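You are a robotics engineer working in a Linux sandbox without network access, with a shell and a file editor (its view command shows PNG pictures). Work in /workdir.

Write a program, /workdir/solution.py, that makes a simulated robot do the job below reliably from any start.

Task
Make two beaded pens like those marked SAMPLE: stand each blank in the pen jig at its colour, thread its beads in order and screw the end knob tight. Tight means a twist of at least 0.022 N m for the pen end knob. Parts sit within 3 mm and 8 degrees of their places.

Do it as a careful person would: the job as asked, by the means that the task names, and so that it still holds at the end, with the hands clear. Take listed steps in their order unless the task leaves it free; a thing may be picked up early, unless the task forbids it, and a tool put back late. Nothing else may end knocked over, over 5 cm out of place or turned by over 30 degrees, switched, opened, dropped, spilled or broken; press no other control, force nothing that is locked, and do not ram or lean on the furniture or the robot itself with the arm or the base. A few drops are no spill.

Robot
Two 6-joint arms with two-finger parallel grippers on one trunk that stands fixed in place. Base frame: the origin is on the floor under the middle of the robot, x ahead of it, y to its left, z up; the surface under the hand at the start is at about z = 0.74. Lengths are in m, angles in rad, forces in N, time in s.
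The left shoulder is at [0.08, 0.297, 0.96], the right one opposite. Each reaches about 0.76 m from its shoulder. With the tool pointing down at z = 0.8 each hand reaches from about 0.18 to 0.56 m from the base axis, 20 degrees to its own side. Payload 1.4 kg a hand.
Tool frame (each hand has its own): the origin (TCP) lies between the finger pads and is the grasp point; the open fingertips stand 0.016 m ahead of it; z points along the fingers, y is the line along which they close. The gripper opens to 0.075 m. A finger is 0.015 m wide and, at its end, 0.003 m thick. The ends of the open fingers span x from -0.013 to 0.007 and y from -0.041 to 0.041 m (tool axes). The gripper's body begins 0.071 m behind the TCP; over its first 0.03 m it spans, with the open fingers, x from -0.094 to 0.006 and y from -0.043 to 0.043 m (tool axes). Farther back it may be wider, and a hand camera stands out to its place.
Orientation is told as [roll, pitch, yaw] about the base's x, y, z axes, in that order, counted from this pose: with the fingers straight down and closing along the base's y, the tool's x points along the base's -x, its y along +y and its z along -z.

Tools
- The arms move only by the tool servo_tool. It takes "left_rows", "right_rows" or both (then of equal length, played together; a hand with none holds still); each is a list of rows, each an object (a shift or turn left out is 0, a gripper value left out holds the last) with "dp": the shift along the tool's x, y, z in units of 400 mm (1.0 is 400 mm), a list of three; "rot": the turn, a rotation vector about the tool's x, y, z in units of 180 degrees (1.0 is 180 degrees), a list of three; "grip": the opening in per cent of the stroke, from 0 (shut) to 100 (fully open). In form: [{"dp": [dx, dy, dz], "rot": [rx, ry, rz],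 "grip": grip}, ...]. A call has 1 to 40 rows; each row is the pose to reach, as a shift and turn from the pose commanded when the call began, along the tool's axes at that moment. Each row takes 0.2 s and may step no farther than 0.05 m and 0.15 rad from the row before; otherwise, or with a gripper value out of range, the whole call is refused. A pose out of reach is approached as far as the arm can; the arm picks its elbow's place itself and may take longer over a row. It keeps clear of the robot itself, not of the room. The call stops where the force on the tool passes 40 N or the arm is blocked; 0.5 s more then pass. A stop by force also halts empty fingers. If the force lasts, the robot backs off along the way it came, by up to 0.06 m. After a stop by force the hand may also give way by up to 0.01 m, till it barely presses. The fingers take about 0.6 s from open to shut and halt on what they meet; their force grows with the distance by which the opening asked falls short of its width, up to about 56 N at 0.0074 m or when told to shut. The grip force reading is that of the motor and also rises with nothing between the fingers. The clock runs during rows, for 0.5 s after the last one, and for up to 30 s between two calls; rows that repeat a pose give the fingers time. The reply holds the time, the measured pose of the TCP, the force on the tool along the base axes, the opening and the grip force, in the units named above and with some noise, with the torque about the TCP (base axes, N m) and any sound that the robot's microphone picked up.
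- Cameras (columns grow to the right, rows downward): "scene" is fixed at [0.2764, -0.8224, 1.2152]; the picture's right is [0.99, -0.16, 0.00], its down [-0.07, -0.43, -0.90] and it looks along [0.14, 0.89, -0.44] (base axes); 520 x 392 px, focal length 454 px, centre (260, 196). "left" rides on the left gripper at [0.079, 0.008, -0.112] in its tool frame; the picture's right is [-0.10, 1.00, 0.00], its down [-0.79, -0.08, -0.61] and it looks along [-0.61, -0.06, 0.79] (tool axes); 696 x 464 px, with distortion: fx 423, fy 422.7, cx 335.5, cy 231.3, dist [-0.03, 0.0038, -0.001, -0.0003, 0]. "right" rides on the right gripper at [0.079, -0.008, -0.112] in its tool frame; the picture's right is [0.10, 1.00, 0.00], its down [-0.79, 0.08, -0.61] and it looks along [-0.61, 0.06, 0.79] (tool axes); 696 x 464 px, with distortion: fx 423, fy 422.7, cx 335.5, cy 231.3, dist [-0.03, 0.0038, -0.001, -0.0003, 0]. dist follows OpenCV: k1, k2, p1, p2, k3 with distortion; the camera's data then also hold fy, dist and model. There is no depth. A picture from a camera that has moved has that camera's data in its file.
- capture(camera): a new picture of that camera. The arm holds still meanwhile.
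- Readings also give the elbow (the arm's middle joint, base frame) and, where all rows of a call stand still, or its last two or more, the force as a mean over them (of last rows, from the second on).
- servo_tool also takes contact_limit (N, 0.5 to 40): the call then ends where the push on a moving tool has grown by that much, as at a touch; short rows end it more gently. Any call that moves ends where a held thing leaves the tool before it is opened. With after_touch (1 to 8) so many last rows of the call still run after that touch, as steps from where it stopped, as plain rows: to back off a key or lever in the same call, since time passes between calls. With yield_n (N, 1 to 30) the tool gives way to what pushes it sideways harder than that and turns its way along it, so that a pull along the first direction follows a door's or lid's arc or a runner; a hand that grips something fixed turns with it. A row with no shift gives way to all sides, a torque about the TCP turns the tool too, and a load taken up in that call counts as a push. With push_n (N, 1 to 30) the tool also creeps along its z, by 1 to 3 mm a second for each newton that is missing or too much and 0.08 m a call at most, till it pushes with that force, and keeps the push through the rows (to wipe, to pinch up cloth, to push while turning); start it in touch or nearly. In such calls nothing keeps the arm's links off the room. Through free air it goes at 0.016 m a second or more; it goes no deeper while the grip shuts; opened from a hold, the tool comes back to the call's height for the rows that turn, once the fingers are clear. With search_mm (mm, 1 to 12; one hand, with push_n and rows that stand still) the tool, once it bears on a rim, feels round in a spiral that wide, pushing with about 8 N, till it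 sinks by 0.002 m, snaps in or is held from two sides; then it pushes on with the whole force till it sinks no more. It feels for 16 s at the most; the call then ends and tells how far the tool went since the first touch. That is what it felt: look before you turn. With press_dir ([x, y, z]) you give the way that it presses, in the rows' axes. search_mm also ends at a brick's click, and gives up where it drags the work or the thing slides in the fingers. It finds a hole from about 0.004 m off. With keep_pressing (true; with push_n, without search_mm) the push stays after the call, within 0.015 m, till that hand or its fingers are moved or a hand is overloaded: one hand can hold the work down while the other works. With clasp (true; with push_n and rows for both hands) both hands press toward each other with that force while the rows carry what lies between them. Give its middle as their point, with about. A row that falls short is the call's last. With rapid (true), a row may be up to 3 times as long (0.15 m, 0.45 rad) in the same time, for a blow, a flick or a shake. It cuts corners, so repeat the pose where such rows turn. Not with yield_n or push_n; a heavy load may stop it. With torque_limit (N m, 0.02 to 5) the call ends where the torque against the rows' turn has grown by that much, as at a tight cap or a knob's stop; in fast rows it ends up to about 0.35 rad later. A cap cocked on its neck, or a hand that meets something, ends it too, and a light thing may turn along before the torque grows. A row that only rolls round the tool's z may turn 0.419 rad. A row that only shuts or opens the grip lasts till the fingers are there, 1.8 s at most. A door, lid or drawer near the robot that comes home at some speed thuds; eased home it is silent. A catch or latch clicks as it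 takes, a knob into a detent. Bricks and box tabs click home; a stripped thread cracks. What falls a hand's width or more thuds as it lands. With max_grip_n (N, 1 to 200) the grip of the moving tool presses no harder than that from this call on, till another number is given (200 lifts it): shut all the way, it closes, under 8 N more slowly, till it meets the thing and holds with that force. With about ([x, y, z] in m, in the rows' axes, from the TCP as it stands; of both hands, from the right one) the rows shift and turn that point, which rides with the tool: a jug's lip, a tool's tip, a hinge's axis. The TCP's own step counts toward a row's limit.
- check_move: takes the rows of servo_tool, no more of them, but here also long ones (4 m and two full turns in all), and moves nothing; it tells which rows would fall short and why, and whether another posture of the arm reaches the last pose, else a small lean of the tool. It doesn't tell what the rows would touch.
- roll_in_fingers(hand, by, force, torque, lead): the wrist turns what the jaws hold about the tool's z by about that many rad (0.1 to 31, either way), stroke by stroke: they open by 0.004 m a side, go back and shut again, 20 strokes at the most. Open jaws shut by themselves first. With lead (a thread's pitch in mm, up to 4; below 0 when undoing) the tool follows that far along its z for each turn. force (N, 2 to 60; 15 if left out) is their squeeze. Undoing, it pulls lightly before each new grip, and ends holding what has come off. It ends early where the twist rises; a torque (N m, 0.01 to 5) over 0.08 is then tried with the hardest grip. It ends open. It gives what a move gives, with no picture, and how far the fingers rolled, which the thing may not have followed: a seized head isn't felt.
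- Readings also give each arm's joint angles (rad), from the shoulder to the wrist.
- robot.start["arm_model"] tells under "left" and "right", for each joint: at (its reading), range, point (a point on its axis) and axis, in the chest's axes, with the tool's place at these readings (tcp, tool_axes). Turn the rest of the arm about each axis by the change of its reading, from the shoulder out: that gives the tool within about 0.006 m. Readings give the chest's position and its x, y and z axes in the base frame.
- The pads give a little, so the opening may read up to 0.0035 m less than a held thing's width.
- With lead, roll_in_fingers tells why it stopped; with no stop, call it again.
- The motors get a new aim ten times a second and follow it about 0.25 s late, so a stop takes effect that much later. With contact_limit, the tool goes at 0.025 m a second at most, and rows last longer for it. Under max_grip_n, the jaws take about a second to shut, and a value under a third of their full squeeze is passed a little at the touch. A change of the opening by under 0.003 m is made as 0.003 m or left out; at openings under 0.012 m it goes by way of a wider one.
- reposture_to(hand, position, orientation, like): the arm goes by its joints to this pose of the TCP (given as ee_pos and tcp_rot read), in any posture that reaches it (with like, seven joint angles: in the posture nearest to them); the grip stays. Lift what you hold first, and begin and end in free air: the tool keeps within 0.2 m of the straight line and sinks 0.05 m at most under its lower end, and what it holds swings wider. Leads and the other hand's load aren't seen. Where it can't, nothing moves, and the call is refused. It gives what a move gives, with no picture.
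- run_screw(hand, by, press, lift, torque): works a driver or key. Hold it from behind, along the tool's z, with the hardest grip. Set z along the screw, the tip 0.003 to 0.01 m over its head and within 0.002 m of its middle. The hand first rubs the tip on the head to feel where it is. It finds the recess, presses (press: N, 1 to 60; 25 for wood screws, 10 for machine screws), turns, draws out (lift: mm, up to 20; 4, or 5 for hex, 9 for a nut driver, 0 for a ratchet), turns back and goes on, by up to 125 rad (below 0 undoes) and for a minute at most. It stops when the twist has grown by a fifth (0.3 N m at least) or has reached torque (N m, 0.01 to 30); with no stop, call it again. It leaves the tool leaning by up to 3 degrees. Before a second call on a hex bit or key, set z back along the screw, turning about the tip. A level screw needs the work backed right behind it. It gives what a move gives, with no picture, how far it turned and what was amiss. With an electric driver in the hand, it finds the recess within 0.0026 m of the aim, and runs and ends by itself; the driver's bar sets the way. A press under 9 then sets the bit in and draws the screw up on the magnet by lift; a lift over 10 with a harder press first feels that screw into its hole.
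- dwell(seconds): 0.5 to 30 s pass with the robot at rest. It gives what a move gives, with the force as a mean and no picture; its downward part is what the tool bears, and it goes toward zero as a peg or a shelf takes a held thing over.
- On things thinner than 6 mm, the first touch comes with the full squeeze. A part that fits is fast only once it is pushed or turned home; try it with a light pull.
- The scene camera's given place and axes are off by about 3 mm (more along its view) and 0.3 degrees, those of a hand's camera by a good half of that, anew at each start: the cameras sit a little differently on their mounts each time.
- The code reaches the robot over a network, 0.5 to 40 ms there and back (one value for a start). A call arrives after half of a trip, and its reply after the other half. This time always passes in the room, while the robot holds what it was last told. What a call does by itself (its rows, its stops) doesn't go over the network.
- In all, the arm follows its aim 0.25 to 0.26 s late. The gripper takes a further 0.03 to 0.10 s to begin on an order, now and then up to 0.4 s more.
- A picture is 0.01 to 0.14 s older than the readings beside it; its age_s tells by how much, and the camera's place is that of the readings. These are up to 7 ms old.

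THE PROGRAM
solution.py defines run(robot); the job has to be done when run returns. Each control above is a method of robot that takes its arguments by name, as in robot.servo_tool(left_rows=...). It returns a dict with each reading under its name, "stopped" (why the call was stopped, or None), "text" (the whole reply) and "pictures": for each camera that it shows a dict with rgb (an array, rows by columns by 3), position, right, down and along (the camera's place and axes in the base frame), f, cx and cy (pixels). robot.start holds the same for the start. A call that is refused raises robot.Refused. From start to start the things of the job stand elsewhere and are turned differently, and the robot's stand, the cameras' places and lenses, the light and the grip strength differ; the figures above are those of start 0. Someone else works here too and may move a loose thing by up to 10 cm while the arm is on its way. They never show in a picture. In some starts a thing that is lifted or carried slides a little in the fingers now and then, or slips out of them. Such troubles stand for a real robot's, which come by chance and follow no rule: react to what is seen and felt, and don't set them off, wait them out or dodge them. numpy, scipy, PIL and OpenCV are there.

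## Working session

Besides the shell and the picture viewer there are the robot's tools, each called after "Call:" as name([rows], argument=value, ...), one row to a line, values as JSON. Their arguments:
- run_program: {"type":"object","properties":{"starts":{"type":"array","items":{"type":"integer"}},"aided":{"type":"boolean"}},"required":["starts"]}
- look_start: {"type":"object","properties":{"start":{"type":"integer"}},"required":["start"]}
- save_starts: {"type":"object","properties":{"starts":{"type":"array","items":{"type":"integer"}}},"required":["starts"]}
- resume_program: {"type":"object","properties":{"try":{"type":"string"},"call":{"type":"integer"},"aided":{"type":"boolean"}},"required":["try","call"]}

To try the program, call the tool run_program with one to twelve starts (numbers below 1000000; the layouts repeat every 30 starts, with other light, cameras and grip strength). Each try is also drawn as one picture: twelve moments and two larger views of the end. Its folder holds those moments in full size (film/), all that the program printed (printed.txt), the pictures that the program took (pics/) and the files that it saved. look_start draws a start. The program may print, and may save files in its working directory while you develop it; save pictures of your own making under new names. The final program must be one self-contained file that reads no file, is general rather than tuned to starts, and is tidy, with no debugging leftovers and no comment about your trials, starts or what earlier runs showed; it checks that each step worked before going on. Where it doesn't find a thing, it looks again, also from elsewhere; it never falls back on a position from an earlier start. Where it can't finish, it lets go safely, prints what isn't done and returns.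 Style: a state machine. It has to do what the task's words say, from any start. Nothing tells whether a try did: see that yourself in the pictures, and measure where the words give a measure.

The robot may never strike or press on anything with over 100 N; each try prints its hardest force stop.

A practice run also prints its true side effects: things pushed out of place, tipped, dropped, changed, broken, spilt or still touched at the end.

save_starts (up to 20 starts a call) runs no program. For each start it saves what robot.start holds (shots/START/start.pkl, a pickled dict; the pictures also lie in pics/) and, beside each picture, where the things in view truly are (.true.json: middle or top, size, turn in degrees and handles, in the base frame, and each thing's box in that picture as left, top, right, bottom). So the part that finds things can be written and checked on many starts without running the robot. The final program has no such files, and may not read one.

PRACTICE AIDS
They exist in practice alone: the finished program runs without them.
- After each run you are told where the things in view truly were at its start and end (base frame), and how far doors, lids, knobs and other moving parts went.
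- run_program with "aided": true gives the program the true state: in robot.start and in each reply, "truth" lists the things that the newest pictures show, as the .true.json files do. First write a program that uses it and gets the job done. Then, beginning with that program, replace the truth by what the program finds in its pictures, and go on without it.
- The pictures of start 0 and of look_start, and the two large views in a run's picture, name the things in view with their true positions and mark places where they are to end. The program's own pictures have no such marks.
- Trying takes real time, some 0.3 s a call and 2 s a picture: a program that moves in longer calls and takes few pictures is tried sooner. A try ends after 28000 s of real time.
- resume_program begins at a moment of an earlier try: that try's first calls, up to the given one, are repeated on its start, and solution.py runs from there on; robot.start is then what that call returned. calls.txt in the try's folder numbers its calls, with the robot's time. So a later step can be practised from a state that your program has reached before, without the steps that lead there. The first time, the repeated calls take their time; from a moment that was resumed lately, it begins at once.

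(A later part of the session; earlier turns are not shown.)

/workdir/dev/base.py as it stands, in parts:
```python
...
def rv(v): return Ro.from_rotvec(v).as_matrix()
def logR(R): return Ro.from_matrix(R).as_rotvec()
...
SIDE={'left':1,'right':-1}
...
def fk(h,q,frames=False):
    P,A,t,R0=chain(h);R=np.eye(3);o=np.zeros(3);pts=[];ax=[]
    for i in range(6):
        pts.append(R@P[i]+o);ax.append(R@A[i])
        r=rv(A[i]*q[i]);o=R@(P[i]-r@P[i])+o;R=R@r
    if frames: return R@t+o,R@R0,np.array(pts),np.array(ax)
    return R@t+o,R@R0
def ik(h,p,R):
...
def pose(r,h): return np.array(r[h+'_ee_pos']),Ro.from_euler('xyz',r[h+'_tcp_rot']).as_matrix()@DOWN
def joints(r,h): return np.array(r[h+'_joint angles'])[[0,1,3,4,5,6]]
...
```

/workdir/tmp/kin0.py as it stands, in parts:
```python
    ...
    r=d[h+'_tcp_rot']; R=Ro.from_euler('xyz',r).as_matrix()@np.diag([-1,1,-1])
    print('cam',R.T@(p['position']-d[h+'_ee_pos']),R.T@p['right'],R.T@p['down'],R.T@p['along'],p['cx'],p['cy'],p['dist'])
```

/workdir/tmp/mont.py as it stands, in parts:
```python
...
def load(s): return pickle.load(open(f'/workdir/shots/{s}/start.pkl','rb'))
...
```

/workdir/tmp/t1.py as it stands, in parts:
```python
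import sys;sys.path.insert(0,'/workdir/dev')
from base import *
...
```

```bash
cd /workdir; cat > dev/sfm.py <<'E'
import sys,pickle,cv2,numpy as np,json,time
sys.path.insert(0,'/workdir/dev')
from base import *
import scipy.sparse as sp, scipy.sparse.linalg as spl
np.set_printoptions(precision=2,suppress=True,linewidth=200)
def K(p): return np.array([[p['f'],0,p['cx']],[0,p.get('fy',p['f']),p['cy']],[0,0,1]])
def camR(p):
    U,_,V=np.linalg.svd(np.array([p['right'],p['down'],p['along']]).T);return U@V
def und(p,uv): return cv2.undistortPoints(np.array(uv,float).reshape(-1,1,2),K(p),np.array(p.get('dist',np.zeros(5)),float)).reshape(-1,2)
def tri(C,D,w=None):
    D=D/np.linalg.norm(D,axis=1)[:,None];M=np.eye(3)-D[:,:,None]*D[:,None,:]
    return np.linalg.solve(M.sum(0)+1e-9*np.eye(3),np.einsum('nij,nj->i',M,C))
def skew(v):
    S=np.zeros(v.shape[:-1]+(3,3));S[...,0,1]=-v[...,2];S[...,0,2]=v[...,1];S[...,1,0]=v[...,2];S[...,1,2]=-v[...,0];S[...,2,0]=-v[...,1];S[...,2,1]=v[...,0];return S
def ba(Rs,Cs,X,ci,pi,xy,R0,C0,iters=15,sig=0.6):
    n=len(Rs)
    for it in range(iters):
        d=X[pi]-Cs[ci];Rt=Rs[ci].transpose(0,2,1);Y=np.einsum('nij,nj->ni',Rt,d);z=np.maximum(Y[:,2],.02)
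        r=(Y[:,:2]/z[:,None]-xy)*423;e=np.linalg.norm(r,axis=1)
        c=max(sig,20*.6**it);w=1/np.sqrt(1+(e/c)**2)
        Jp=np.zeros((len(z),2,3));Jp[:,0,0]=Jp[:,1,1]=1/z;Jp[:,:,2]=-Y[:,:2]/z[:,None]**2;JX=Jp@Rt*423*w[:,None,None]
        J=np.concatenate([JX@skew(d),-JX,JX],2)
        cols=np.concatenate([ci[:,None]*6+np.arange(6),6*n+pi[:,None]*3+np.arange(3)],1)
        A=sp.csr_matrix((J.ravel(),(np.repeat(np.arange(2*len(z)),9),np.repeat(cols[:,None,:],2,1).ravel())),shape=(2*len(z),6*n+3*len(X)))
        pw=np.r_[np.tile([1/.3]*3+[1/.05]*3,n),np.full(3*len(X),1.)]**2
        pr=np.r_[np.hstack([Ro.from_matrix(Rs@R0.transpose(0,2,1)).as_rotvec(),Cs-C0]).ravel(),np.zeros(3*len(X))]
        H=(A.T@A+sp.diags(pw)).tocsr();g=A.T@(r*w[:,None]).ravel()+pw*pr
        m=6*n;Hpp=H[m:,m:].tobsr((3,3));Hi=sp.bsr_matrix((np.linalg.inv(Hpp.data),Hpp.indices,Hpp.indptr));B=H[:m,m:]
        S=(H[:m,:m]-B@Hi@B.T).toarray();dc=np.linalg.solve(S,-(g[:m]-B@(Hi@g[m:])));dx=Hi@(-g[m:]-B.T@dc)
        dc=dc.reshape(-1,6);Rs=Ro.from_rotvec(dc[:,:3]).as_matrix()@Rs;Cs=Cs+dc[:,3:];X=X+dx.reshape(-1,3)
    return Rs,Cs,X,e,np.sqrt(np.diag(np.linalg.inv(S))).reshape(-1,6)
if __name__=='__main__':
    run=sys.argv[1];log=[l for l in pickle.load(open(run+'/log.pkl','rb')) if l['h']!='scene']
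    mask={}
    for h in SIDE:
        G=np.array([cv2.cvtColor(l['pic']['rgb'],cv2.COLOR_RGB2GRAY) for l in log if l['h']==h and not l['tag']]).astype(float)
        m=(np.percentile(G,85,axis=0)<95).astype(np.uint8);m[395:]=1
        m=cv2.morphologyEx(m,cv2.MORPH_CLOSE,np.ones((25,25)));m[380:]=1
        mask[h]=(255*(1-cv2.dilate(m,np.ones((19,19))))).astype(np.uint8)
    cv2.imwrite('tmp/mask.png',np.hstack(list(mask.values())))
    sift=cv2.SIFT_create(600,contrastThreshold=0.02,enable_precise_upscale=True);F=[]
    for l in log:
        k,d=sift.detectAndCompute(cv2.cvtColor(l['pic']['rgb'],cv2.COLOR_RGB2GRAY),mask[l['h']])
        keep=[i for i,x in enumerate(k) if x.size<14];d=d[keep];d=np.sqrt(d/d.sum(1)[:,None]).astype(np.float32)
        F.append((und(l['pic'],[k[i].pt for i in keep]),d))
    R0=np.array([camR(l['pic']) for l in log]);C0=np.array([l['pic']['position'] for l in log]);n=len(log)
    off=np.cumsum([0]+[len(f[0]) for f in F]);E=[]
    rays=[np.c_[F[i][0],np.ones(len(F[i][0]))]@R0[i].T for i in range(n)];rays=[r/np.linalg.norm(r,axis=1)[:,None] for r in rays]
    for i in range(n):
        for j in range(i):
            S=F[i][1]@F[j][1].T;b=S.argmax(1);s2=np.partition(S,-2,axis=1)[:,-2:];d=np.sqrt(np.maximum(2-2*s2,1e-9))
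            a=np.where((d[:,1]<.72*d[:,0])&(S.argmax(0)[b]==np.arange(len(b)))&(d[:,1]<.38))[0];b=b[a]
            t=C0[i]-C0[j]
            if np.linalg.norm(t)>.02:
                nn=np.cross(rays[i][a],t);nn/=np.linalg.norm(nn,axis=1)[:,None];ok=abs((nn*rays[j][b]).sum(1))<.2;a,b=a[ok],b[ok]
            if len(a)<12: continue
            _,inl=cv2.findEssentialMat(F[i][0][a],F[j][0][b],np.eye(3),cv2.RANSAC,.999,1/423)
            if inl is None or inl.sum()<10: continue
            ok=inl.ravel()>0;E+=[(dd,x,y) for dd,x,y in zip(d[a[ok],1],off[i]+a[ok],off[j]+b[ok])]
    E.sort();cam=np.repeat(np.arange(n),np.diff(off));par=list(range(off[-1]));cs=[{c} for c in cam]
    def find(x):
        while par[x]!=x: par[x]=par[par[x]];x=par[x]
        return x
    for _,x,y in E:
        x,y=find(x),find(y)
        if x!=y and not cs[x]&cs[y]: par[y]=x;cs[x]|=cs[y]
    root=np.array([find(x) for x in range(off[-1])]);XY=np.vstack([f[0] for f in F]);RA=np.vstack(rays)
    X=[];ci=[];pi=[];xy=[]
    for r in np.unique(root):
        ids=np.where(root==r)[0]
        if len(ids)<3 or np.ptp(C0[cam[ids]],axis=0).max()<.05: continue
        x=tri(C0[cam[ids]],RA[ids]);dd=x-C0[cam[ids]];L=np.linalg.norm(dd,axis=1)
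        ok=((dd*RA[ids]).sum(1)/L>.98)&(L>.08)&(L<1.2);ids=ids[ok]
        if len(ids)<3: continue
        ci+=list(cam[ids]);pi+=[len(X)]*len(ids);xy+=list(XY[ids]);X.append(x)
    X,ci,pi,xy=map(np.array,(X,ci,pi,xy));print(len(X),len(ci))
    Rs,Cs,X,e,sd=ba(R0.copy(),C0.copy(),X,ci,pi,xy,R0,C0,20)
    print('median',np.median(e),'inl',(e<1.5).mean());cnt=np.bincount(ci[e<1.2],minlength=n);print(cnt)
    pickle.dump((Rs,Cs,X,ci,pi,xy,e,cnt,R0,C0,[{k:v for k,v in l.items() if k!='pic'} for l in log]),open(run+'/sfm.pkl','wb'))
E
for s in 0 1; do (time OMP_NUM_THREADS=1 python3 dev/sfm.py runs/005_start$s) > tmp/o$s.txt 2>&1 & done; wait; cat tmp/o0.txt tmp/o1.txt;  python3 dev/sfm.py runs/005_start8
```

```text
1531 17178
median 0.3737819662322221 inl 0.846489696122948
[ 74 171 150 101  87 170  68  99 116 108 125 108 109 121 119  28  21  56 172 139  50  27 152 166 164 174 179 154 180 159 195 165 195  38  94  43  65 162 121 107 104 104 109 119 107 168 120  87  73
 129 195 145 108 127 125 137 123 125 118 124 163  97 103 180  56 154 118  97 139 139 156 151 156 167 164  43  92 191  43 191 127  79  72 110 109 104  91 119 109  97 161 132 113 110 181  82 193  60
 101 100 105 104  98 100  88 127 143 115  65  63  82 213  90  79  71  77  77  70  68  72]

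real	0m26.285s
user	0m22.653s
sys	0m0.602s
1719 18467
median 0.34392900002424553 inl 0.8543347593003736
[ 54 141 183  29  71 192  45  51 116 114 113 116 115 125 115  31  20  80 146 114  44  25  99 197 188 193 208 203 209 193 110  92 127  24  85  30  43 135  93 102 102  91  86 103  90  91  87 130  54
 151 141 122  74 106 112 121 103 105 108 116 173 157  75 187  85 146 163  93 231 234 234 242 237 228 213  39 102 151  48 143 137  72 152 156 149 155 156 169 158 148 147 119 141  78 158  90 201 143
 137 126 137 141 134 127 137 114 207 153  58 119  93 188  87 143 146 151 146 145 146 150]

real	0m27.387s
user	0m25.007s
sys	0m0.628s
1655 18612
median 0.3789124450856767 inl 0.8660541586073501
[ 40 147 178  65  87 177  32  78 140 123 131 132 127 141 136  48  27 156 141 122  57  29 174 228 221 209 218 214 219 211 135 120 122  79 100  38  26 138 102 108 106 101 117 111 109 122  85 101  99
 151 161 122 106 135 125 151 146 136 132 157 166 154 102 190  97 171 153  93 237 224 233 232 225 240 222  31  83 179  29 169 114  58 109 155 131 150 138 147 151 129 144 120 106 119 132  80 172  80
 106 114 111 112 110 107 103 109 196 195  57 106  75 222  89  95 103  99 110  88  98  94]
```

```bash
cd /workdir; cat > dev/kfit.py <<'E'
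import sys,pickle,numpy as np
sys.path.insert(0,'/workdir/dev')
from base import *
from scipy.optimize import least_squares
np.set_printoptions(precision=2,suppress=True,linewidth=220)
def grav(h,q):
    p,R,P,A=fk(h,q,True)
    W=P[4];ms=[(1.3,(P[1]+P[2])/2,2),(1.0,(P[2]+P[3])/2,3),(.45,P[3]*.4+W*.6,4),(.4,W+R[:,2]*.02,5),(.7,W+R[:,2]*.08+R[:,0]*.005,6)]
    return np.array([sum(m*A[i]@np.cross(c-P[i],[0,0,-9.81]) for m,c,k in ms if k>i) for i in range(6)])
if __name__=='__main__':
  for run in sys.argv[1:]:
    Rs,Cs,X,ci,pi,xy,e,cnt,R0,C0,log=pickle.load(open(run+'/sfm.pkl','rb'))
    n=len(log);H=[l['h'] for l in log];Q=np.array([ik(l['h'],*pose(l['r'],l['h'])) for l in log])
    Qc=np.array([ik(l['h'],*l['cmd']) for l in log])
    T=[pose(l['r'],l['h']) for l in log];mo={}
    for h in SIDE:
        I=[i for i in range(n) if H[i]==h]
        mo[h]=(np.mean([T[i][1].T@(C0[i]-T[i][0]) for i in I],0),Ro.from_matrix([T[i][1].T@R0[i] for i in I]).mean().as_matrix())
        print(h,mo[h][0]*1000,np.std([T[i][1].T@(C0[i]-T[i][0]) for i in I],0)*1000)
    G=np.array([grav(h,q) for h,q in zip(H,Q)]);S=np.sign(Qc-Q)
    use=np.where(cnt>45)[0]
    def model(x,i):
        h=H[i];a=x[7:37] if h=='left' else x[37:67]
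        q=Q[i]+a[:6]+a[6:12]*G[i]+a[12:18]*S[i]+a[24:30]*np.tanh(G[i]/.05);p,R=fk(h,q)
        return p+R@(mo[h][0]+a[18:21]),R@rv(a[21:24])@mo[h][1]
    def res(x,sig):
        Rg=rv(x[:3]);out=[]
        for i in use:
            c,R=model(x,i);c2=(1+x[6])*Rg@(Cs[i]-.5)+.5+x[3:6];R2=Rg@Rs[i];ax=R[:,2]*.25
            out.append(np.r_[(c2+R2[:,2]*.25-c-ax)/.001,np.degrees(logR(R2@R.T))/.2])
        return np.r_[np.ravel(out),x/sig]
    for name,on in [('off',[1,0,0,0]),('off+grav',[1,1,0,0]),('off+grav+bl',[1,1,1,0]),('off+grav+gbl',[1,1,0,1]),('all',[1,1,1,1])]:
        s1=np.r_[[.1*on[0]+1e-7]*6,[.03*on[1]+1e-7]*6,[.02*on[2]+1e-7]*6,[.002]*3,[.004]*3,[.02*on[3]+1e-7]*6];sig=np.r_[[.1]*7,s1,s1]
        o=least_squares(res,np.zeros(67),args=(sig,),x_scale=sig,loss='soft_l1',max_nfev=8);r=o.fun[:-67].reshape(-1,6)
        print(run,name,'rms mm',r[:,:3].std(0),'deg',r[:,3:].std(0)*.2,'scale',o.x[6])
        for a in (o.x[7:37],o.x[37:67]): print('   off',np.degrees(a[:6]),'grav',np.degrees(a[6:12]),'bl',np.degrees(a[12:18]),'gbl',np.degrees(a[24:30]),'cam',a[18:21]*1000,np.degrees(a[21:24]))
    print(G.min(0),G.max(0))
E
python3 dev/kfit.py runs/005_start0 runs/005_start1 runs/005_start8
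```

```text
left [  80.06    8.06 -113.4 ] [0.32 0.67 0.23]
right [  79.16   -7.35 -112.09] [0.28 0.18 0.19]
runs/005_start0 off rms mm [2.86 1.21 1.54] deg [0.17 0.22 0.14] scale 0.01139288464379647
   off [-0.04  0.42  0.62  0.56  0.93 -1.6 ] grav [-0.  0.  0.  0. -0.  0.] bl [-0. -0. -0.  0. -0. -0.] gbl [-0.  0.  0.  0.  0.  0.] cam [-0.01  0.    0.01] [-0. -0.  0.]
   off [-0.58  0.41  0.38  0.61 -0.7   2.19] grav [ 0.  0.  0.  0. -0.  0.] bl [-0. -0.  0. -0.  0. -0.] gbl [-0.  0.  0.  0. -0.  0.] cam [-0.02 -0.06  0.01] [ 0.   -0.    0.01]
runs/005_start0 off+grav rms mm [3.36 1.29 1.67] deg [0.23 0.32 0.16] scale 0.007579441592838332
   off [ 0.08  0.03  0.3   0.2   0.93 -0.88] grav [ 0.    0.03  0.12 -0.   -0.01  0.  ] bl [-0. -0.  0.  0. -0. -0.] gbl [ 0.  0.  0. -0. -0.  0.] cam [-0.   -0.    0.01] [-0. -0.  0.]
   off [-0.57  0.05  0.12  0.38 -0.52  1.56] grav [-0.    0.04  0.07  0.02 -0.01  0.  ] bl [-0. -0.  0. -0.  0. -0.] gbl [ 0.  0.  0.  0. -0.  0.] cam [-0.02 -0.03  0.  ] [ 0. -0.  0.]
runs/005_start0 off+grav+bl rms mm [3.4  1.22 1.69] deg [0.24 0.33 0.16] scale 0.007420085231346167
   off [ 0.06  0.04  0.3   0.19  0.94 -0.84] grav [ 0.    0.03  0.12 -0.   -0.01  0.  ] bl [-0.06 -0.03  0.    0.01 -0.03 -0.  ] gbl [-0.  0.  0. -0. -0.  0.] cam [-0.   -0.    0.01] [-0. -0.  0.]
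   off [-0.58  0.04  0.12  0.38 -0.5   1.52] grav [-0.    0.05  0.07  0.02 -0.01  0.  ] bl [-0.03 -0.02  0.02 -0.01 -0.   -0.01] gbl [ 0.  0.  0.  0. -0.  0.] cam [-0.02 -0.03  0.  ] [ 0. -0.  0.]
runs/005_start0 off+grav+gbl rms mm [3.36 1.28 1.67] deg [0.24 0.32 0.16] scale 0.007441494103342413
   off [ 0.07  0.03  0.3   0.2   0.94 -0.9 ] grav [-0.    0.03  0.11 -0.   -0.01  0.  ] bl [-0. -0.  0.  0. -0. -0.] gbl [-0.    0.    0.01 -0.   -0.    0.  ] cam [-0.   -0.    0.01] [-0. -0.  0.]
   off [-0.57  0.05  0.11  0.36 -0.53  1.57] grav [-0.    0.04  0.06  0.02 -0.01  0.  ] bl [-0. -0.  0. -0. -0. -0.] gbl [ 0.    0.    0.    0.03 -0.03  0.  ] cam [-0.02 -0.03  0.  ] [ 0. -0.  0.]
runs/005_start0 all rms mm [3.39 1.21 1.68] deg [0.24 0.32 0.16] scale 0.007317743714773667
   off [ 0.06  0.04  0.29  0.19  0.94 -0.86] grav [ 0.    0.03  0.11 -0.   -0.01  0.  ] bl [-0.06 -0.03  0.    0.01 -0.03 -0.  ] gbl [-0.    0.    0.01 -0.   -0.01  0.  ] cam [-0.   -0.    0.01] [-0. -0.  0.]
   off [-0.57  0.04  0.11  0.37 -0.5   1.53] grav [-0.    0.05  0.06  0.02 -0.01  0.  ] bl [-0.03 -0.02  0.02 -0.01 -0.   -0.01] gbl [-0.    0.    0.    0.02 -0.03  0.  ] cam [-0.01 -0.03  0.  ] [ 0. -0.  0.]
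[ 0.    3.99  4.66 -0.14 -0.37 -0.01] [ 0.   12.75  5.55  0.95  0.34  0.01]
left [  80.08    8.49 -113.5 ] [0.37 0.69 0.29]
right [  79.07   -7.2  -112.03] [0.32 0.22 0.2 ]
runs/005_start1 off rms mm [2.47 1.92 1.94] deg [0.2  0.29 0.26] scale 0.005481040870662941
   off [-0.96  0.79  0.79  2.17  0.92 -4.41] grav [-0.  0.  0.  0. -0.  0.] bl [-0. -0.  0. -0.  0. -0.] gbl [0. 0. 0. 0. 0. 0.] cam [-0.08 -0.    0.01] [-0.    0.    0.01]
   off [ 2.01 -0.15  0.08 -1.28 -0.43  1.39] grav [0. 0. 0. 0. 0. 0.] bl [-0. -0.  0. -0. -0.  0.] gbl [ 0. -0.  0.  0.  0.  0.] cam [ 0.06 -0.06  0.  ] [0. 0. 0.]
runs/005_start1 off+grav rms mm [1.68 1.67 1.71] deg [0.38 0.4  1.01] scale 0.008407674263828331
   off [-1.65  0.51  0.34  1.78  0.9  -2.95] grav [ 0.    0.04  0.15  0.04 -0.02  0.  ] bl [-0. -0.  0. -0.  0. -0.] gbl [0. 0. 0. 0. 0. 0.] cam [-0.08 -0.01  0.01] [-0.  0.  0.]
   off [ 2.09 -0.44 -0.17 -1.4  -0.53  1.8 ] grav [-0.    0.09 -0.01  0.02  0.05  0.  ] bl [-0. -0.  0. -0. -0.  0.] gbl [ 0. -0. -0. -0.  0.  0.] cam [ 0.06 -0.04  0.  ] [0. 0. 0.]
runs/005_start1 off+grav+bl rms mm [4.09 2.51 2.64] deg [0.33 0.44 0.48] scale 0.00011752421687629441
   off [-0.26  0.35  0.48  1.33  0.61 -3.74] grav [-0.    0.01  0.22  0.03 -0.01  0.  ] bl [-0.05 -0.08  0.04 -0.02  0.02 -0.06] gbl [0. 0. 0. 0. 0. 0.] cam [-0.05  0.01  0.  ] [-0.    0.    0.01]
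   off [ 1.47 -0.48  0.03 -0.83 -0.33  0.36] grav [-0.    0.02  0.04 -0.01  0.02  0.  ] bl [-0.05 -0.    0.02 -0.01 -0.01  0.03] gbl [ 0. -0.  0. -0.  0.  0.] cam [ 0.04 -0.04  0.  ] [0. 0. 0.]
runs/005_start1 off+grav+gbl rms mm [1.67 1.69 1.71] deg [0.37 0.4  1.02] scale 0.008657995768960024
   off [-1.63  0.5   0.34  1.75  0.86 -2.92] grav [ 0.    0.04  0.15  0.04 -0.02  0.  ] bl [-0. -0.  0. -0.  0. -0.] gbl [0.   0.02 0.01 0.04 0.02 0.  ] cam [-0.07 -0.01  0.01] [-0.  0.  0.]
   off [ 2.06 -0.44 -0.15 -1.36 -0.54  1.79] grav [ 0.    0.09 -0.01  0.02  0.04  0.  ] bl [-0. -0.  0. -0. -0.  0.] gbl [ 0.   -0.02 -0.01 -0.    0.08  0.  ] cam [ 0.05 -0.05  0.  ] [0. 0. 0.]
runs/005_start1 all rms mm [4.1  2.5  2.64] deg [0.32 0.45 0.48] scale 0.00024258640590075846
   off [-0.24  0.34  0.47  1.32  0.61 -3.74] grav [-0.    0.01  0.22  0.02 -0.01  0.  ] bl [-0.05 -0.08  0.04 -0.02  0.02 -0.06] gbl [-0.    0.01  0.02  0.03  0.01  0.  ] cam [-0.05  0.01  0.  ] [-0.    0.    0.01]
   off [ 1.45 -0.48  0.04 -0.82 -0.34  0.36] grav [ 0.    0.02  0.05 -0.01  0.02  0.  ] bl [-0.05 -0.    0.02 -0.01 -0.    0.03] gbl [ 0.   -0.02  0.   -0.01  0.04  0.  ] cam [ 0.03 -0.04  0.  ] [0. 0. 0.]
[ 0.    3.99  4.63 -0.14 -0.37 -0.01] [ 0.   12.68  5.58  0.95  0.34  0.01]
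left [  79.76    8.04 -113.12] [0.31 0.48 0.21]
right [  79.08   -7.42 -112.18] [0.2  0.18 0.17]
runs/005_start8 off rms mm [4.1  1.87 3.82] deg [0.39 0.82 0.2 ] scale -0.0003700826590406852
   off [ 1.07 -0.49 -0.44 -0.71  0.6   0.2 ] grav [ 0. -0. -0. -0.  0. -0.] bl [-0.  0.  0. -0.  0.  0.] gbl [ 0. -0. -0. -0.  0. -0.] cam [ 0.02 -0.01 -0.01] [-0. -0. -0.]
   off [-0.25  1.03  0.72  1.1   0.77 -0.15] grav [-0.  0.  0.  0. -0. -0.] bl [-0. -0.  0.  0.  0. -0.] gbl [ 0.  0.  0.  0. -0. -0.] cam [-0.02  0.    0.  ] [ 0.  0. -0.]
runs/005_start8 off+grav rms mm [1.63 1.29 1.76] deg [0.15 0.19 0.16] scale -0.008003662180381363
   off [ 2.61 -0.6  -0.15 -2.33  0.95  1.03] grav [-0.    0.08 -0.07 -0.04  0.04 -0.  ] bl [-0.  0. -0.  0.  0.  0.] gbl [ 0. -0. -0. -0.  0. -0.] cam [ 0.07 -0.01  0.  ] [-0. -0. -0.]
   off [-1.66  0.84  0.15  2.31  1.09 -0.84] grav [ 0.   -0.01  0.06  0.12 -0.02 -0.  ] bl [-0. -0.  0. -0.  0. -0.] gbl [ 0.  0.  0.  0. -0. -0.] cam [-0.06  0.01 -0.03] [-0.  0. -0.]
runs/005_start8 off+grav+bl rms mm [1.58 1.18 1.75] deg [0.15 0.19 0.15] scale -0.008088313591447627
   off [ 2.59 -0.58 -0.15 -2.31  0.95  1.03] grav [-0.    0.08 -0.08 -0.04  0.04 -0.  ] bl [-0.09  0.    0.01  0.02  0.02  0.03] gbl [-0. -0. -0. -0.  0. -0.] cam [ 0.07 -0.01  0.  ] [-0. -0. -0.]
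   off [-1.65  0.82  0.14  2.3   1.09 -0.85] grav [-0.   -0.    0.06  0.12 -0.02 -0.  ] bl [-0.02 -0.04  0.   -0.    0.   -0.03] gbl [-0.  0.  0.  0. -0. -0.] cam [-0.06  0.01 -0.03] [-0.  0. -0.]
runs/005_start8 off+grav+gbl rms mm [1.59 1.27 1.78] deg [0.13 0.17 0.16] scale -0.007921183064998307
   off [ 2.6  -0.6  -0.14 -2.29  0.97  1.02] grav [ 0.    0.08 -0.07 -0.04  0.04 -0.  ] bl [-0.  0.  0.  0.  0.  0.] gbl [-0.   -0.02 -0.01 -0.06  0.09 -0.  ] cam [ 0.07 -0.01  0.  ] [-0. -0. -0.]
   off [-1.65  0.83  0.12  2.27  1.07 -0.85] grav [-0.   -0.01  0.05  0.11 -0.01 -0.  ] bl [-0. -0.  0. -0.  0. -0.] gbl [ 0.    0.03  0.    0.11 -0.01 -0.  ] cam [-0.06  0.01 -0.03] [-0.  0. -0.]
runs/005_start8 all rms mm [1.54 1.15 1.76] deg [0.13 0.17 0.15] scale -0.00794763274591805
   off [ 2.57 -0.58 -0.15 -2.27  0.96  1.03] grav [-0.    0.08 -0.07 -0.04  0.03 -0.  ] bl [-0.08  0.    0.01  0.02  0.01  0.03] gbl [ 0.   -0.02 -0.01 -0.06  0.08 -0.  ] cam [ 0.07 -0.01  0.  ] [-0. -0. -0.]
   off [-1.65  0.81  0.12  2.27  1.07 -0.86] grav [-0.    0.    0.05  0.11 -0.01 -0.  ] bl [-0.02 -0.04  0.   -0.   -0.   -0.03] gbl [-0.    0.03  0.    0.11 -0.01 -0.  ] cam [-0.06  0.01 -0.03] [-0.  0. -0.]
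[ 0.    4.    4.64 -0.14 -0.37 -0.01] [ 0.   12.7   5.56  0.95  0.34  0.01]
```

```bash
cd /workdir; cat > tmp/t2.py <<'E'
import sys,pickle,numpy as np
sys.path.insert(0,'/workdir/dev')
from base import *
np.set_printoptions(precision=2,suppress=True,linewidth=220)
Rs,Cs,X,ci,pi,xy,e,cnt,R0,C0,log=pickle.load(open('runs/005_start1/sfm.pkl','rb'))
for i in list(range(0,16))+list(range(60,76)):
    l=log[i];h=l['h'];p,R=pose(l['r'],h);p2,R2=fk(h,joints(l['r'],h))
    print(h,l['tag'],(p2-p)*1e3,np.degrees(logR(R.T@R2)),R.T@(C0[i]-p)*1e3,np.degrees(logR(R.T@R0[i])),'cmd',(p-l['cmd'][0])*1e3,np.degrees(joints(l['r'],h)-ik(h,*l['cmd'])),'sfm',(Cs[i]-C0[i])*1e3,np.degrees(logR(Rs[i]@R0[i].T)))
E
python3 tmp/t2.py
```

```text
left  [ 0.1  -0.06 -0.08] [-0.02 -0.06  0.06] [  80.47    7.93 -113.23] [-28.39 -31.48  91.83] cmd [-0.07 -1.3   2.66] [ 0.15 -0.25 -0.19  0.15  0.03  0.37] sfm [-1.04 -1.7  -4.84] [ 1.73  1.56 -2.73]
left  [ 0.46 -0.13  0.17] [-0.05  0.01 -0.08] [  79.77    8.38 -113.62] [-28.42 -31.28  91.77] cmd [-2.82  0.02  0.57] [ 0.21 -0.43  0.5  -0.16 -0.12  0.17] sfm [11.18  3.63  1.24] [ 4.93  1.55 -2.61]
left  [-0.03  0.41 -0.59] [-0.06  0.1   0.01] [  80.08    8.9  -113.77] [-28.35 -31.35  91.79] cmd [-0.98 -0.09 -1.23] [ 0.16  0.17  0.23 -0.11  0.16  0.31] sfm [ 3.02 -1.14 -3.96] [ 4.8   1.39 -2.15]
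left  [ 0.29 -0.05  0.63] [ 0.03 -0.16 -0.05] [  80.2     8.41 -113.83] [-28.41 -31.42  91.75] cmd [ 0.76 -0.49  0.54] [-0.04 -0.23  0.14 -0.39 -0.01  0.09] sfm [ 2.3  -2.74 -0.6 ] [ 4.07  1.55 -2.2 ]
left  [-0.18 -0.62 -0.26] [-0.04 -0.04  0.07] [  80.16    8.77 -112.85] [-28.44 -31.36  91.83] cmd [ 1.83 -0.87  0.68] [ 0.14  0.48 -1.02  0.24  0.18 -0.18] sfm [-6.45  6.52 -3.01] [ 2.05  2.87 -3.68]
left  [-0.19  0.02 -0.22] [0.01 0.01 0.02] [  79.47    9.44 -113.41] [-28.35 -31.38  91.74] cmd [ 0.22  0.5  -5.89] [-0.06  0.71  0.14 -0.27 -0.05 -0.05] sfm [ 3.45  6.28 -0.2 ] [ 4.26  3.28 -2.8 ]
left  [-0.35  0.22 -0.64] [ 0.01  0.13 -0.04] [  79.98    7.68 -113.97] [-28.42 -31.4   91.73] cmd [-0.12  0.76 -0.06] [ 0.01 -0.35  0.76 -0.74  0.33  0.1 ] sfm [-4.23 -2.15 -5.55] [ 3.06  0.51 -1.65]
left  [-0.14 -0.07  0.03] [-0.04  0.11 -0.01] [  79.98    7.45 -114.18] [-28.41 -31.31  91.76] cmd [ 1.9   1.11 -1.15] [-0.47  0.62 -0.32  0.   -0.32 -0.15] sfm [-1.71 -8.14 -6.43] [ 2.9   0.64 -1.73]
left  [-0.18 -0.09 -0.35] [-0.01 -0.02  0.02] [  80.21    9.11 -113.18] [-28.44 -31.41  91.75] cmd [-1.12  1.46  0.07] [-0.05 -0.62  1.11 -0.62  0.03 -0.09] sfm [-0.09  4.87 -1.88] [ 1.57  2.78 -3.23]
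left rep [-0.17 -0.41 -0.11] [0.01 0.02 0.06] [  79.76    9.46 -113.22] [-28.39 -31.36  91.78] cmd [-0.92  1.26 -3.93] [-0.05  0.47  0.19 -0.04 -0.09 -0.09] sfm [-0.13  4.44 -1.41] [ 1.8   3.17 -3.2 ]
left rep [ 0.27  0.45 -0.04] [-0.02 -0.01 -0.05] [  79.89    9.09 -113.12] [-28.35 -31.38  91.8 ] cmd [-1.02 -1.04  1.37] [ 0.12 -0.62  0.7  -0.5   0.03  0.14] sfm [-0.63  3.31 -1.11] [ 1.79  2.84 -3.3 ]
left rep [-0.22  0.01  0.16] [-0.01 -0.03  0.  ] [  80.09    9.13 -113.04] [-28.39 -31.39  91.73] cmd [0.18 1.66 2.87] [-0.17 -0.85  0.7  -0.33  0.03 -0.2 ] sfm [ 0.23  4.94 -0.94] [ 1.75  2.89 -3.06]
left rep [ 0.44 -0.19  0.45] [ 0.03 -0.16 -0.06] [  80.05    9.01 -112.87] [-28.44 -31.31  91.77] cmd [-2.32 -0.74 -3.73] [ 0.24  0.36  0.19 -0.04  0.03  0.2 ] sfm [-0.83  3.5  -1.31] [ 1.72  3.02 -3.33]
left rep [ 0.38  0.33 -0.27] [-0.02 -0.   -0.02] [  79.86    9.28 -112.97] [-28.36 -31.34  91.81] cmd [-0.92 -1.04 -1.13] [ 0.12  0.19  0.02 -0.04  0.03  0.14] sfm [-0.76  3.97 -0.97] [ 1.72  3.   -3.31]
left rep [ 0.4   0.09 -0.04] [ 0.01 -0.08 -0.  ] [  79.95    9.34 -113.22] [-28.38 -31.42  91.81] cmd [-2.22 -0.04 -3.73] [ 0.12  0.19  0.59 -0.33  0.03  0.14] sfm [-0.27  3.63 -1.59] [ 1.71  2.98 -3.28]
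left  [ 0.39  0.49 -0.13] [-0.02  0.06 -0.02] [  80.11    7.41 -113.55] [-28.38 -31.41  91.81] cmd [-1.25  0.05 -2.93] [-0.02  0.37  0.02  0.02 -0.    0.23] sfm [ 3.08 -3.41 -1.85] [ 2.96  1.74 -2.77]
right  [-0.2   0.13 -0.05] [-0.05  0.   -0.  ] [  78.89   -7.25 -111.93] [-30.55 -27.74  81.13] cmd [-2.38 -2.   -0.39] [-0.05 -0.61  0.88 -0.23 -0.06 -0.32] sfm [-2.14 -3.46  3.21] [ 0.65 -1.01  0.63]
right  [0.13 0.1  0.52] [-0.   -0.08  0.09] [  79.46   -7.06 -112.31] [-30.53 -27.76  81.11] cmd [-3.29 -1.62  1.48] [ 0.24 -0.61  0.59  0.26 -0.16  0.09] sfm [-13.94  -8.75  -7.97] [ 1.69 -0.96  0.75]
right  [-0.13  0.24 -0.39] [0.03 0.05 0.08] [  78.9    -6.93 -111.94] [-30.5  -27.67  81.21] cmd [ 0.53 -2.94  0.84] [-0.27 -0.28  0.34 -0.05  0.17 -0.  ] sfm [-7.14  1.12  0.3 ] [-0.12 -1.66  0.57]
right  [-0.38 -0.07 -0.45] [-0.05  0.08 -0.06] [  79.51   -7.25 -112.39] [-30.54 -27.68  81.1 ] cmd [ 0.92  2.1  -2.73] [ 0.05  0.39  0.22 -0.88 -0.22 -0.28] sfm [-7.12 -5.17 -1.37] [ 1.33 -1.34  0.8 ]
right  [ 0.31 -0.39 -0.5 ] [0.02 0.04 0.  ] [  79.28   -6.97 -111.87] [-30.58 -27.69  81.14] cmd [-1.84 -0.82  2.41] [ 0.02 -0.71  0.76 -0.23  0.19  0.05] sfm [-7.21  0.29  1.91] [ 0.48 -1.35  1.  ]
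right  [-0.08 -0.13 -0.26] [ 0.01 -0.   -0.06] [  79.64   -7.11 -112.24] [-30.59 -27.81  81.06] cmd [0.74 1.1  1.91] [-0.05  0.17 -0.68  0.4  -0.08 -0.27] sfm [-12.31  -6.82  -4.82] [ 1.64 -1.13  0.85]
right  [ 0.04 -0.16 -0.41] [0.   0.05 0.02] [  79.47   -7.6  -112.  ] [-30.55 -27.7   81.  ] cmd [ 2.15 -0.33 -0.76] [-0.26  0.44 -0.25  0.09  0.22  0.25] sfm [-9.68 -5.83 -0.13] [ 1.58 -0.74  0.79]
right  [-0.09 -0.05  0.08] [-0.04  0.02 -0.05] [  78.8    -7.05 -112.23] [-30.49 -27.66  81.14] cmd [ 0.31 -0.85  0.48] [-0.13 -0.36  0.32 -0.29 -0.   -0.25] sfm [-3.04  2.03 -0.35] [-0.02 -1.86  0.04]
right  [ 0.15 -0.33  0.05] [ 0.06 -0.06  0.15] [  79.25   -7.12 -112.18] [-30.54 -27.81  81.15] cmd [ 0.78 -0.52  2.68] [-0.21 -0.48  0.1  -0.03 -0.12 -0.22] sfm [-8.64 -4.99 -1.42] [ 1.18 -0.86  0.79]
right rep [-0.38  0.26 -0.19] [-0.02 -0.03 -0.08] [  79.36   -7.11 -111.94] [-30.53 -27.7   81.09] cmd [ 0.98 -2.12 -2.12] [-0.27  0.2   0.22 -0.2  -0.12 -0.34] sfm [-7.98 -4.4  -2.06] [ 1.18 -1.28  0.68]
right rep [-0.04 -0.01  0.28] [ 0.04  0.   -0.03] [  79.01   -7.05 -112.12] [-30.45 -27.71  81.1 ] cmd [-1.32 -0.02  1.48] [ 0.13 -0.6   0.5  -0.2  -0.01  0.06] sfm [-9.73 -3.58 -1.44] [ 1.27 -1.25  0.96]
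right rep [-0.05 -0.08 -0.19] [-0.01  0.01 -0.05] [  79.31   -7.3  -112.07] [-30.53 -27.71  81.12] cmd [ 0.28  0.48 -1.82] [ 0.02  0.32 -0.01 -0.2  -0.01 -0.05] sfm [-10.22  -2.81  -2.23] [ 1.14 -1.16  1.02]
right rep [-0.52  0.23 -0.29] [-0.    0.01 -0.02] [  79.48   -7.06 -112.13] [-30.55 -27.75  81.12] cmd [ 1.48 -0.32  1.98] [-0.1  -0.31  0.1  -0.2  -0.01 -0.16] sfm [-8.01 -4.63 -1.43] [ 1.32 -1.29  0.67]
right rep [ 0.18 -0.28 -0.11] [0.06 0.04 0.1 ] [  79.5    -7.04 -112.15] [-30.47 -27.75  81.14] cmd [ 1.68 -0.02  2.78] [-0.21 -0.31 -0.13 -0.03 -0.01 -0.16] sfm [-7.77 -4.11 -1.49] [ 1.29 -1.29  0.72]
right rep [0.15 0.25 0.17] [-0.11 -0.09 -0.04] [  79.37   -7.46 -112.14] [-30.56 -27.69  81.05] cmd [-0.12 -1.32 -3.42] [-0.1   0.32  0.27 -0.32 -0.01 -0.16] sfm [-7.99 -4.46 -2.2 ] [ 1.19 -1.28  0.69]
right  [-0.57 -0.23 -0.58] [ 0.01  0.19 -0.01] [  78.66   -7.02 -112.63] [-30.62 -27.83  81.07] cmd [-1.16  0.83  4.09] [ 0.19 -0.6   0.37  0.14  0.15  0.43] sfm [-9.39  2.19 -0.09] [ 1.03 -1.43  0.62]
```

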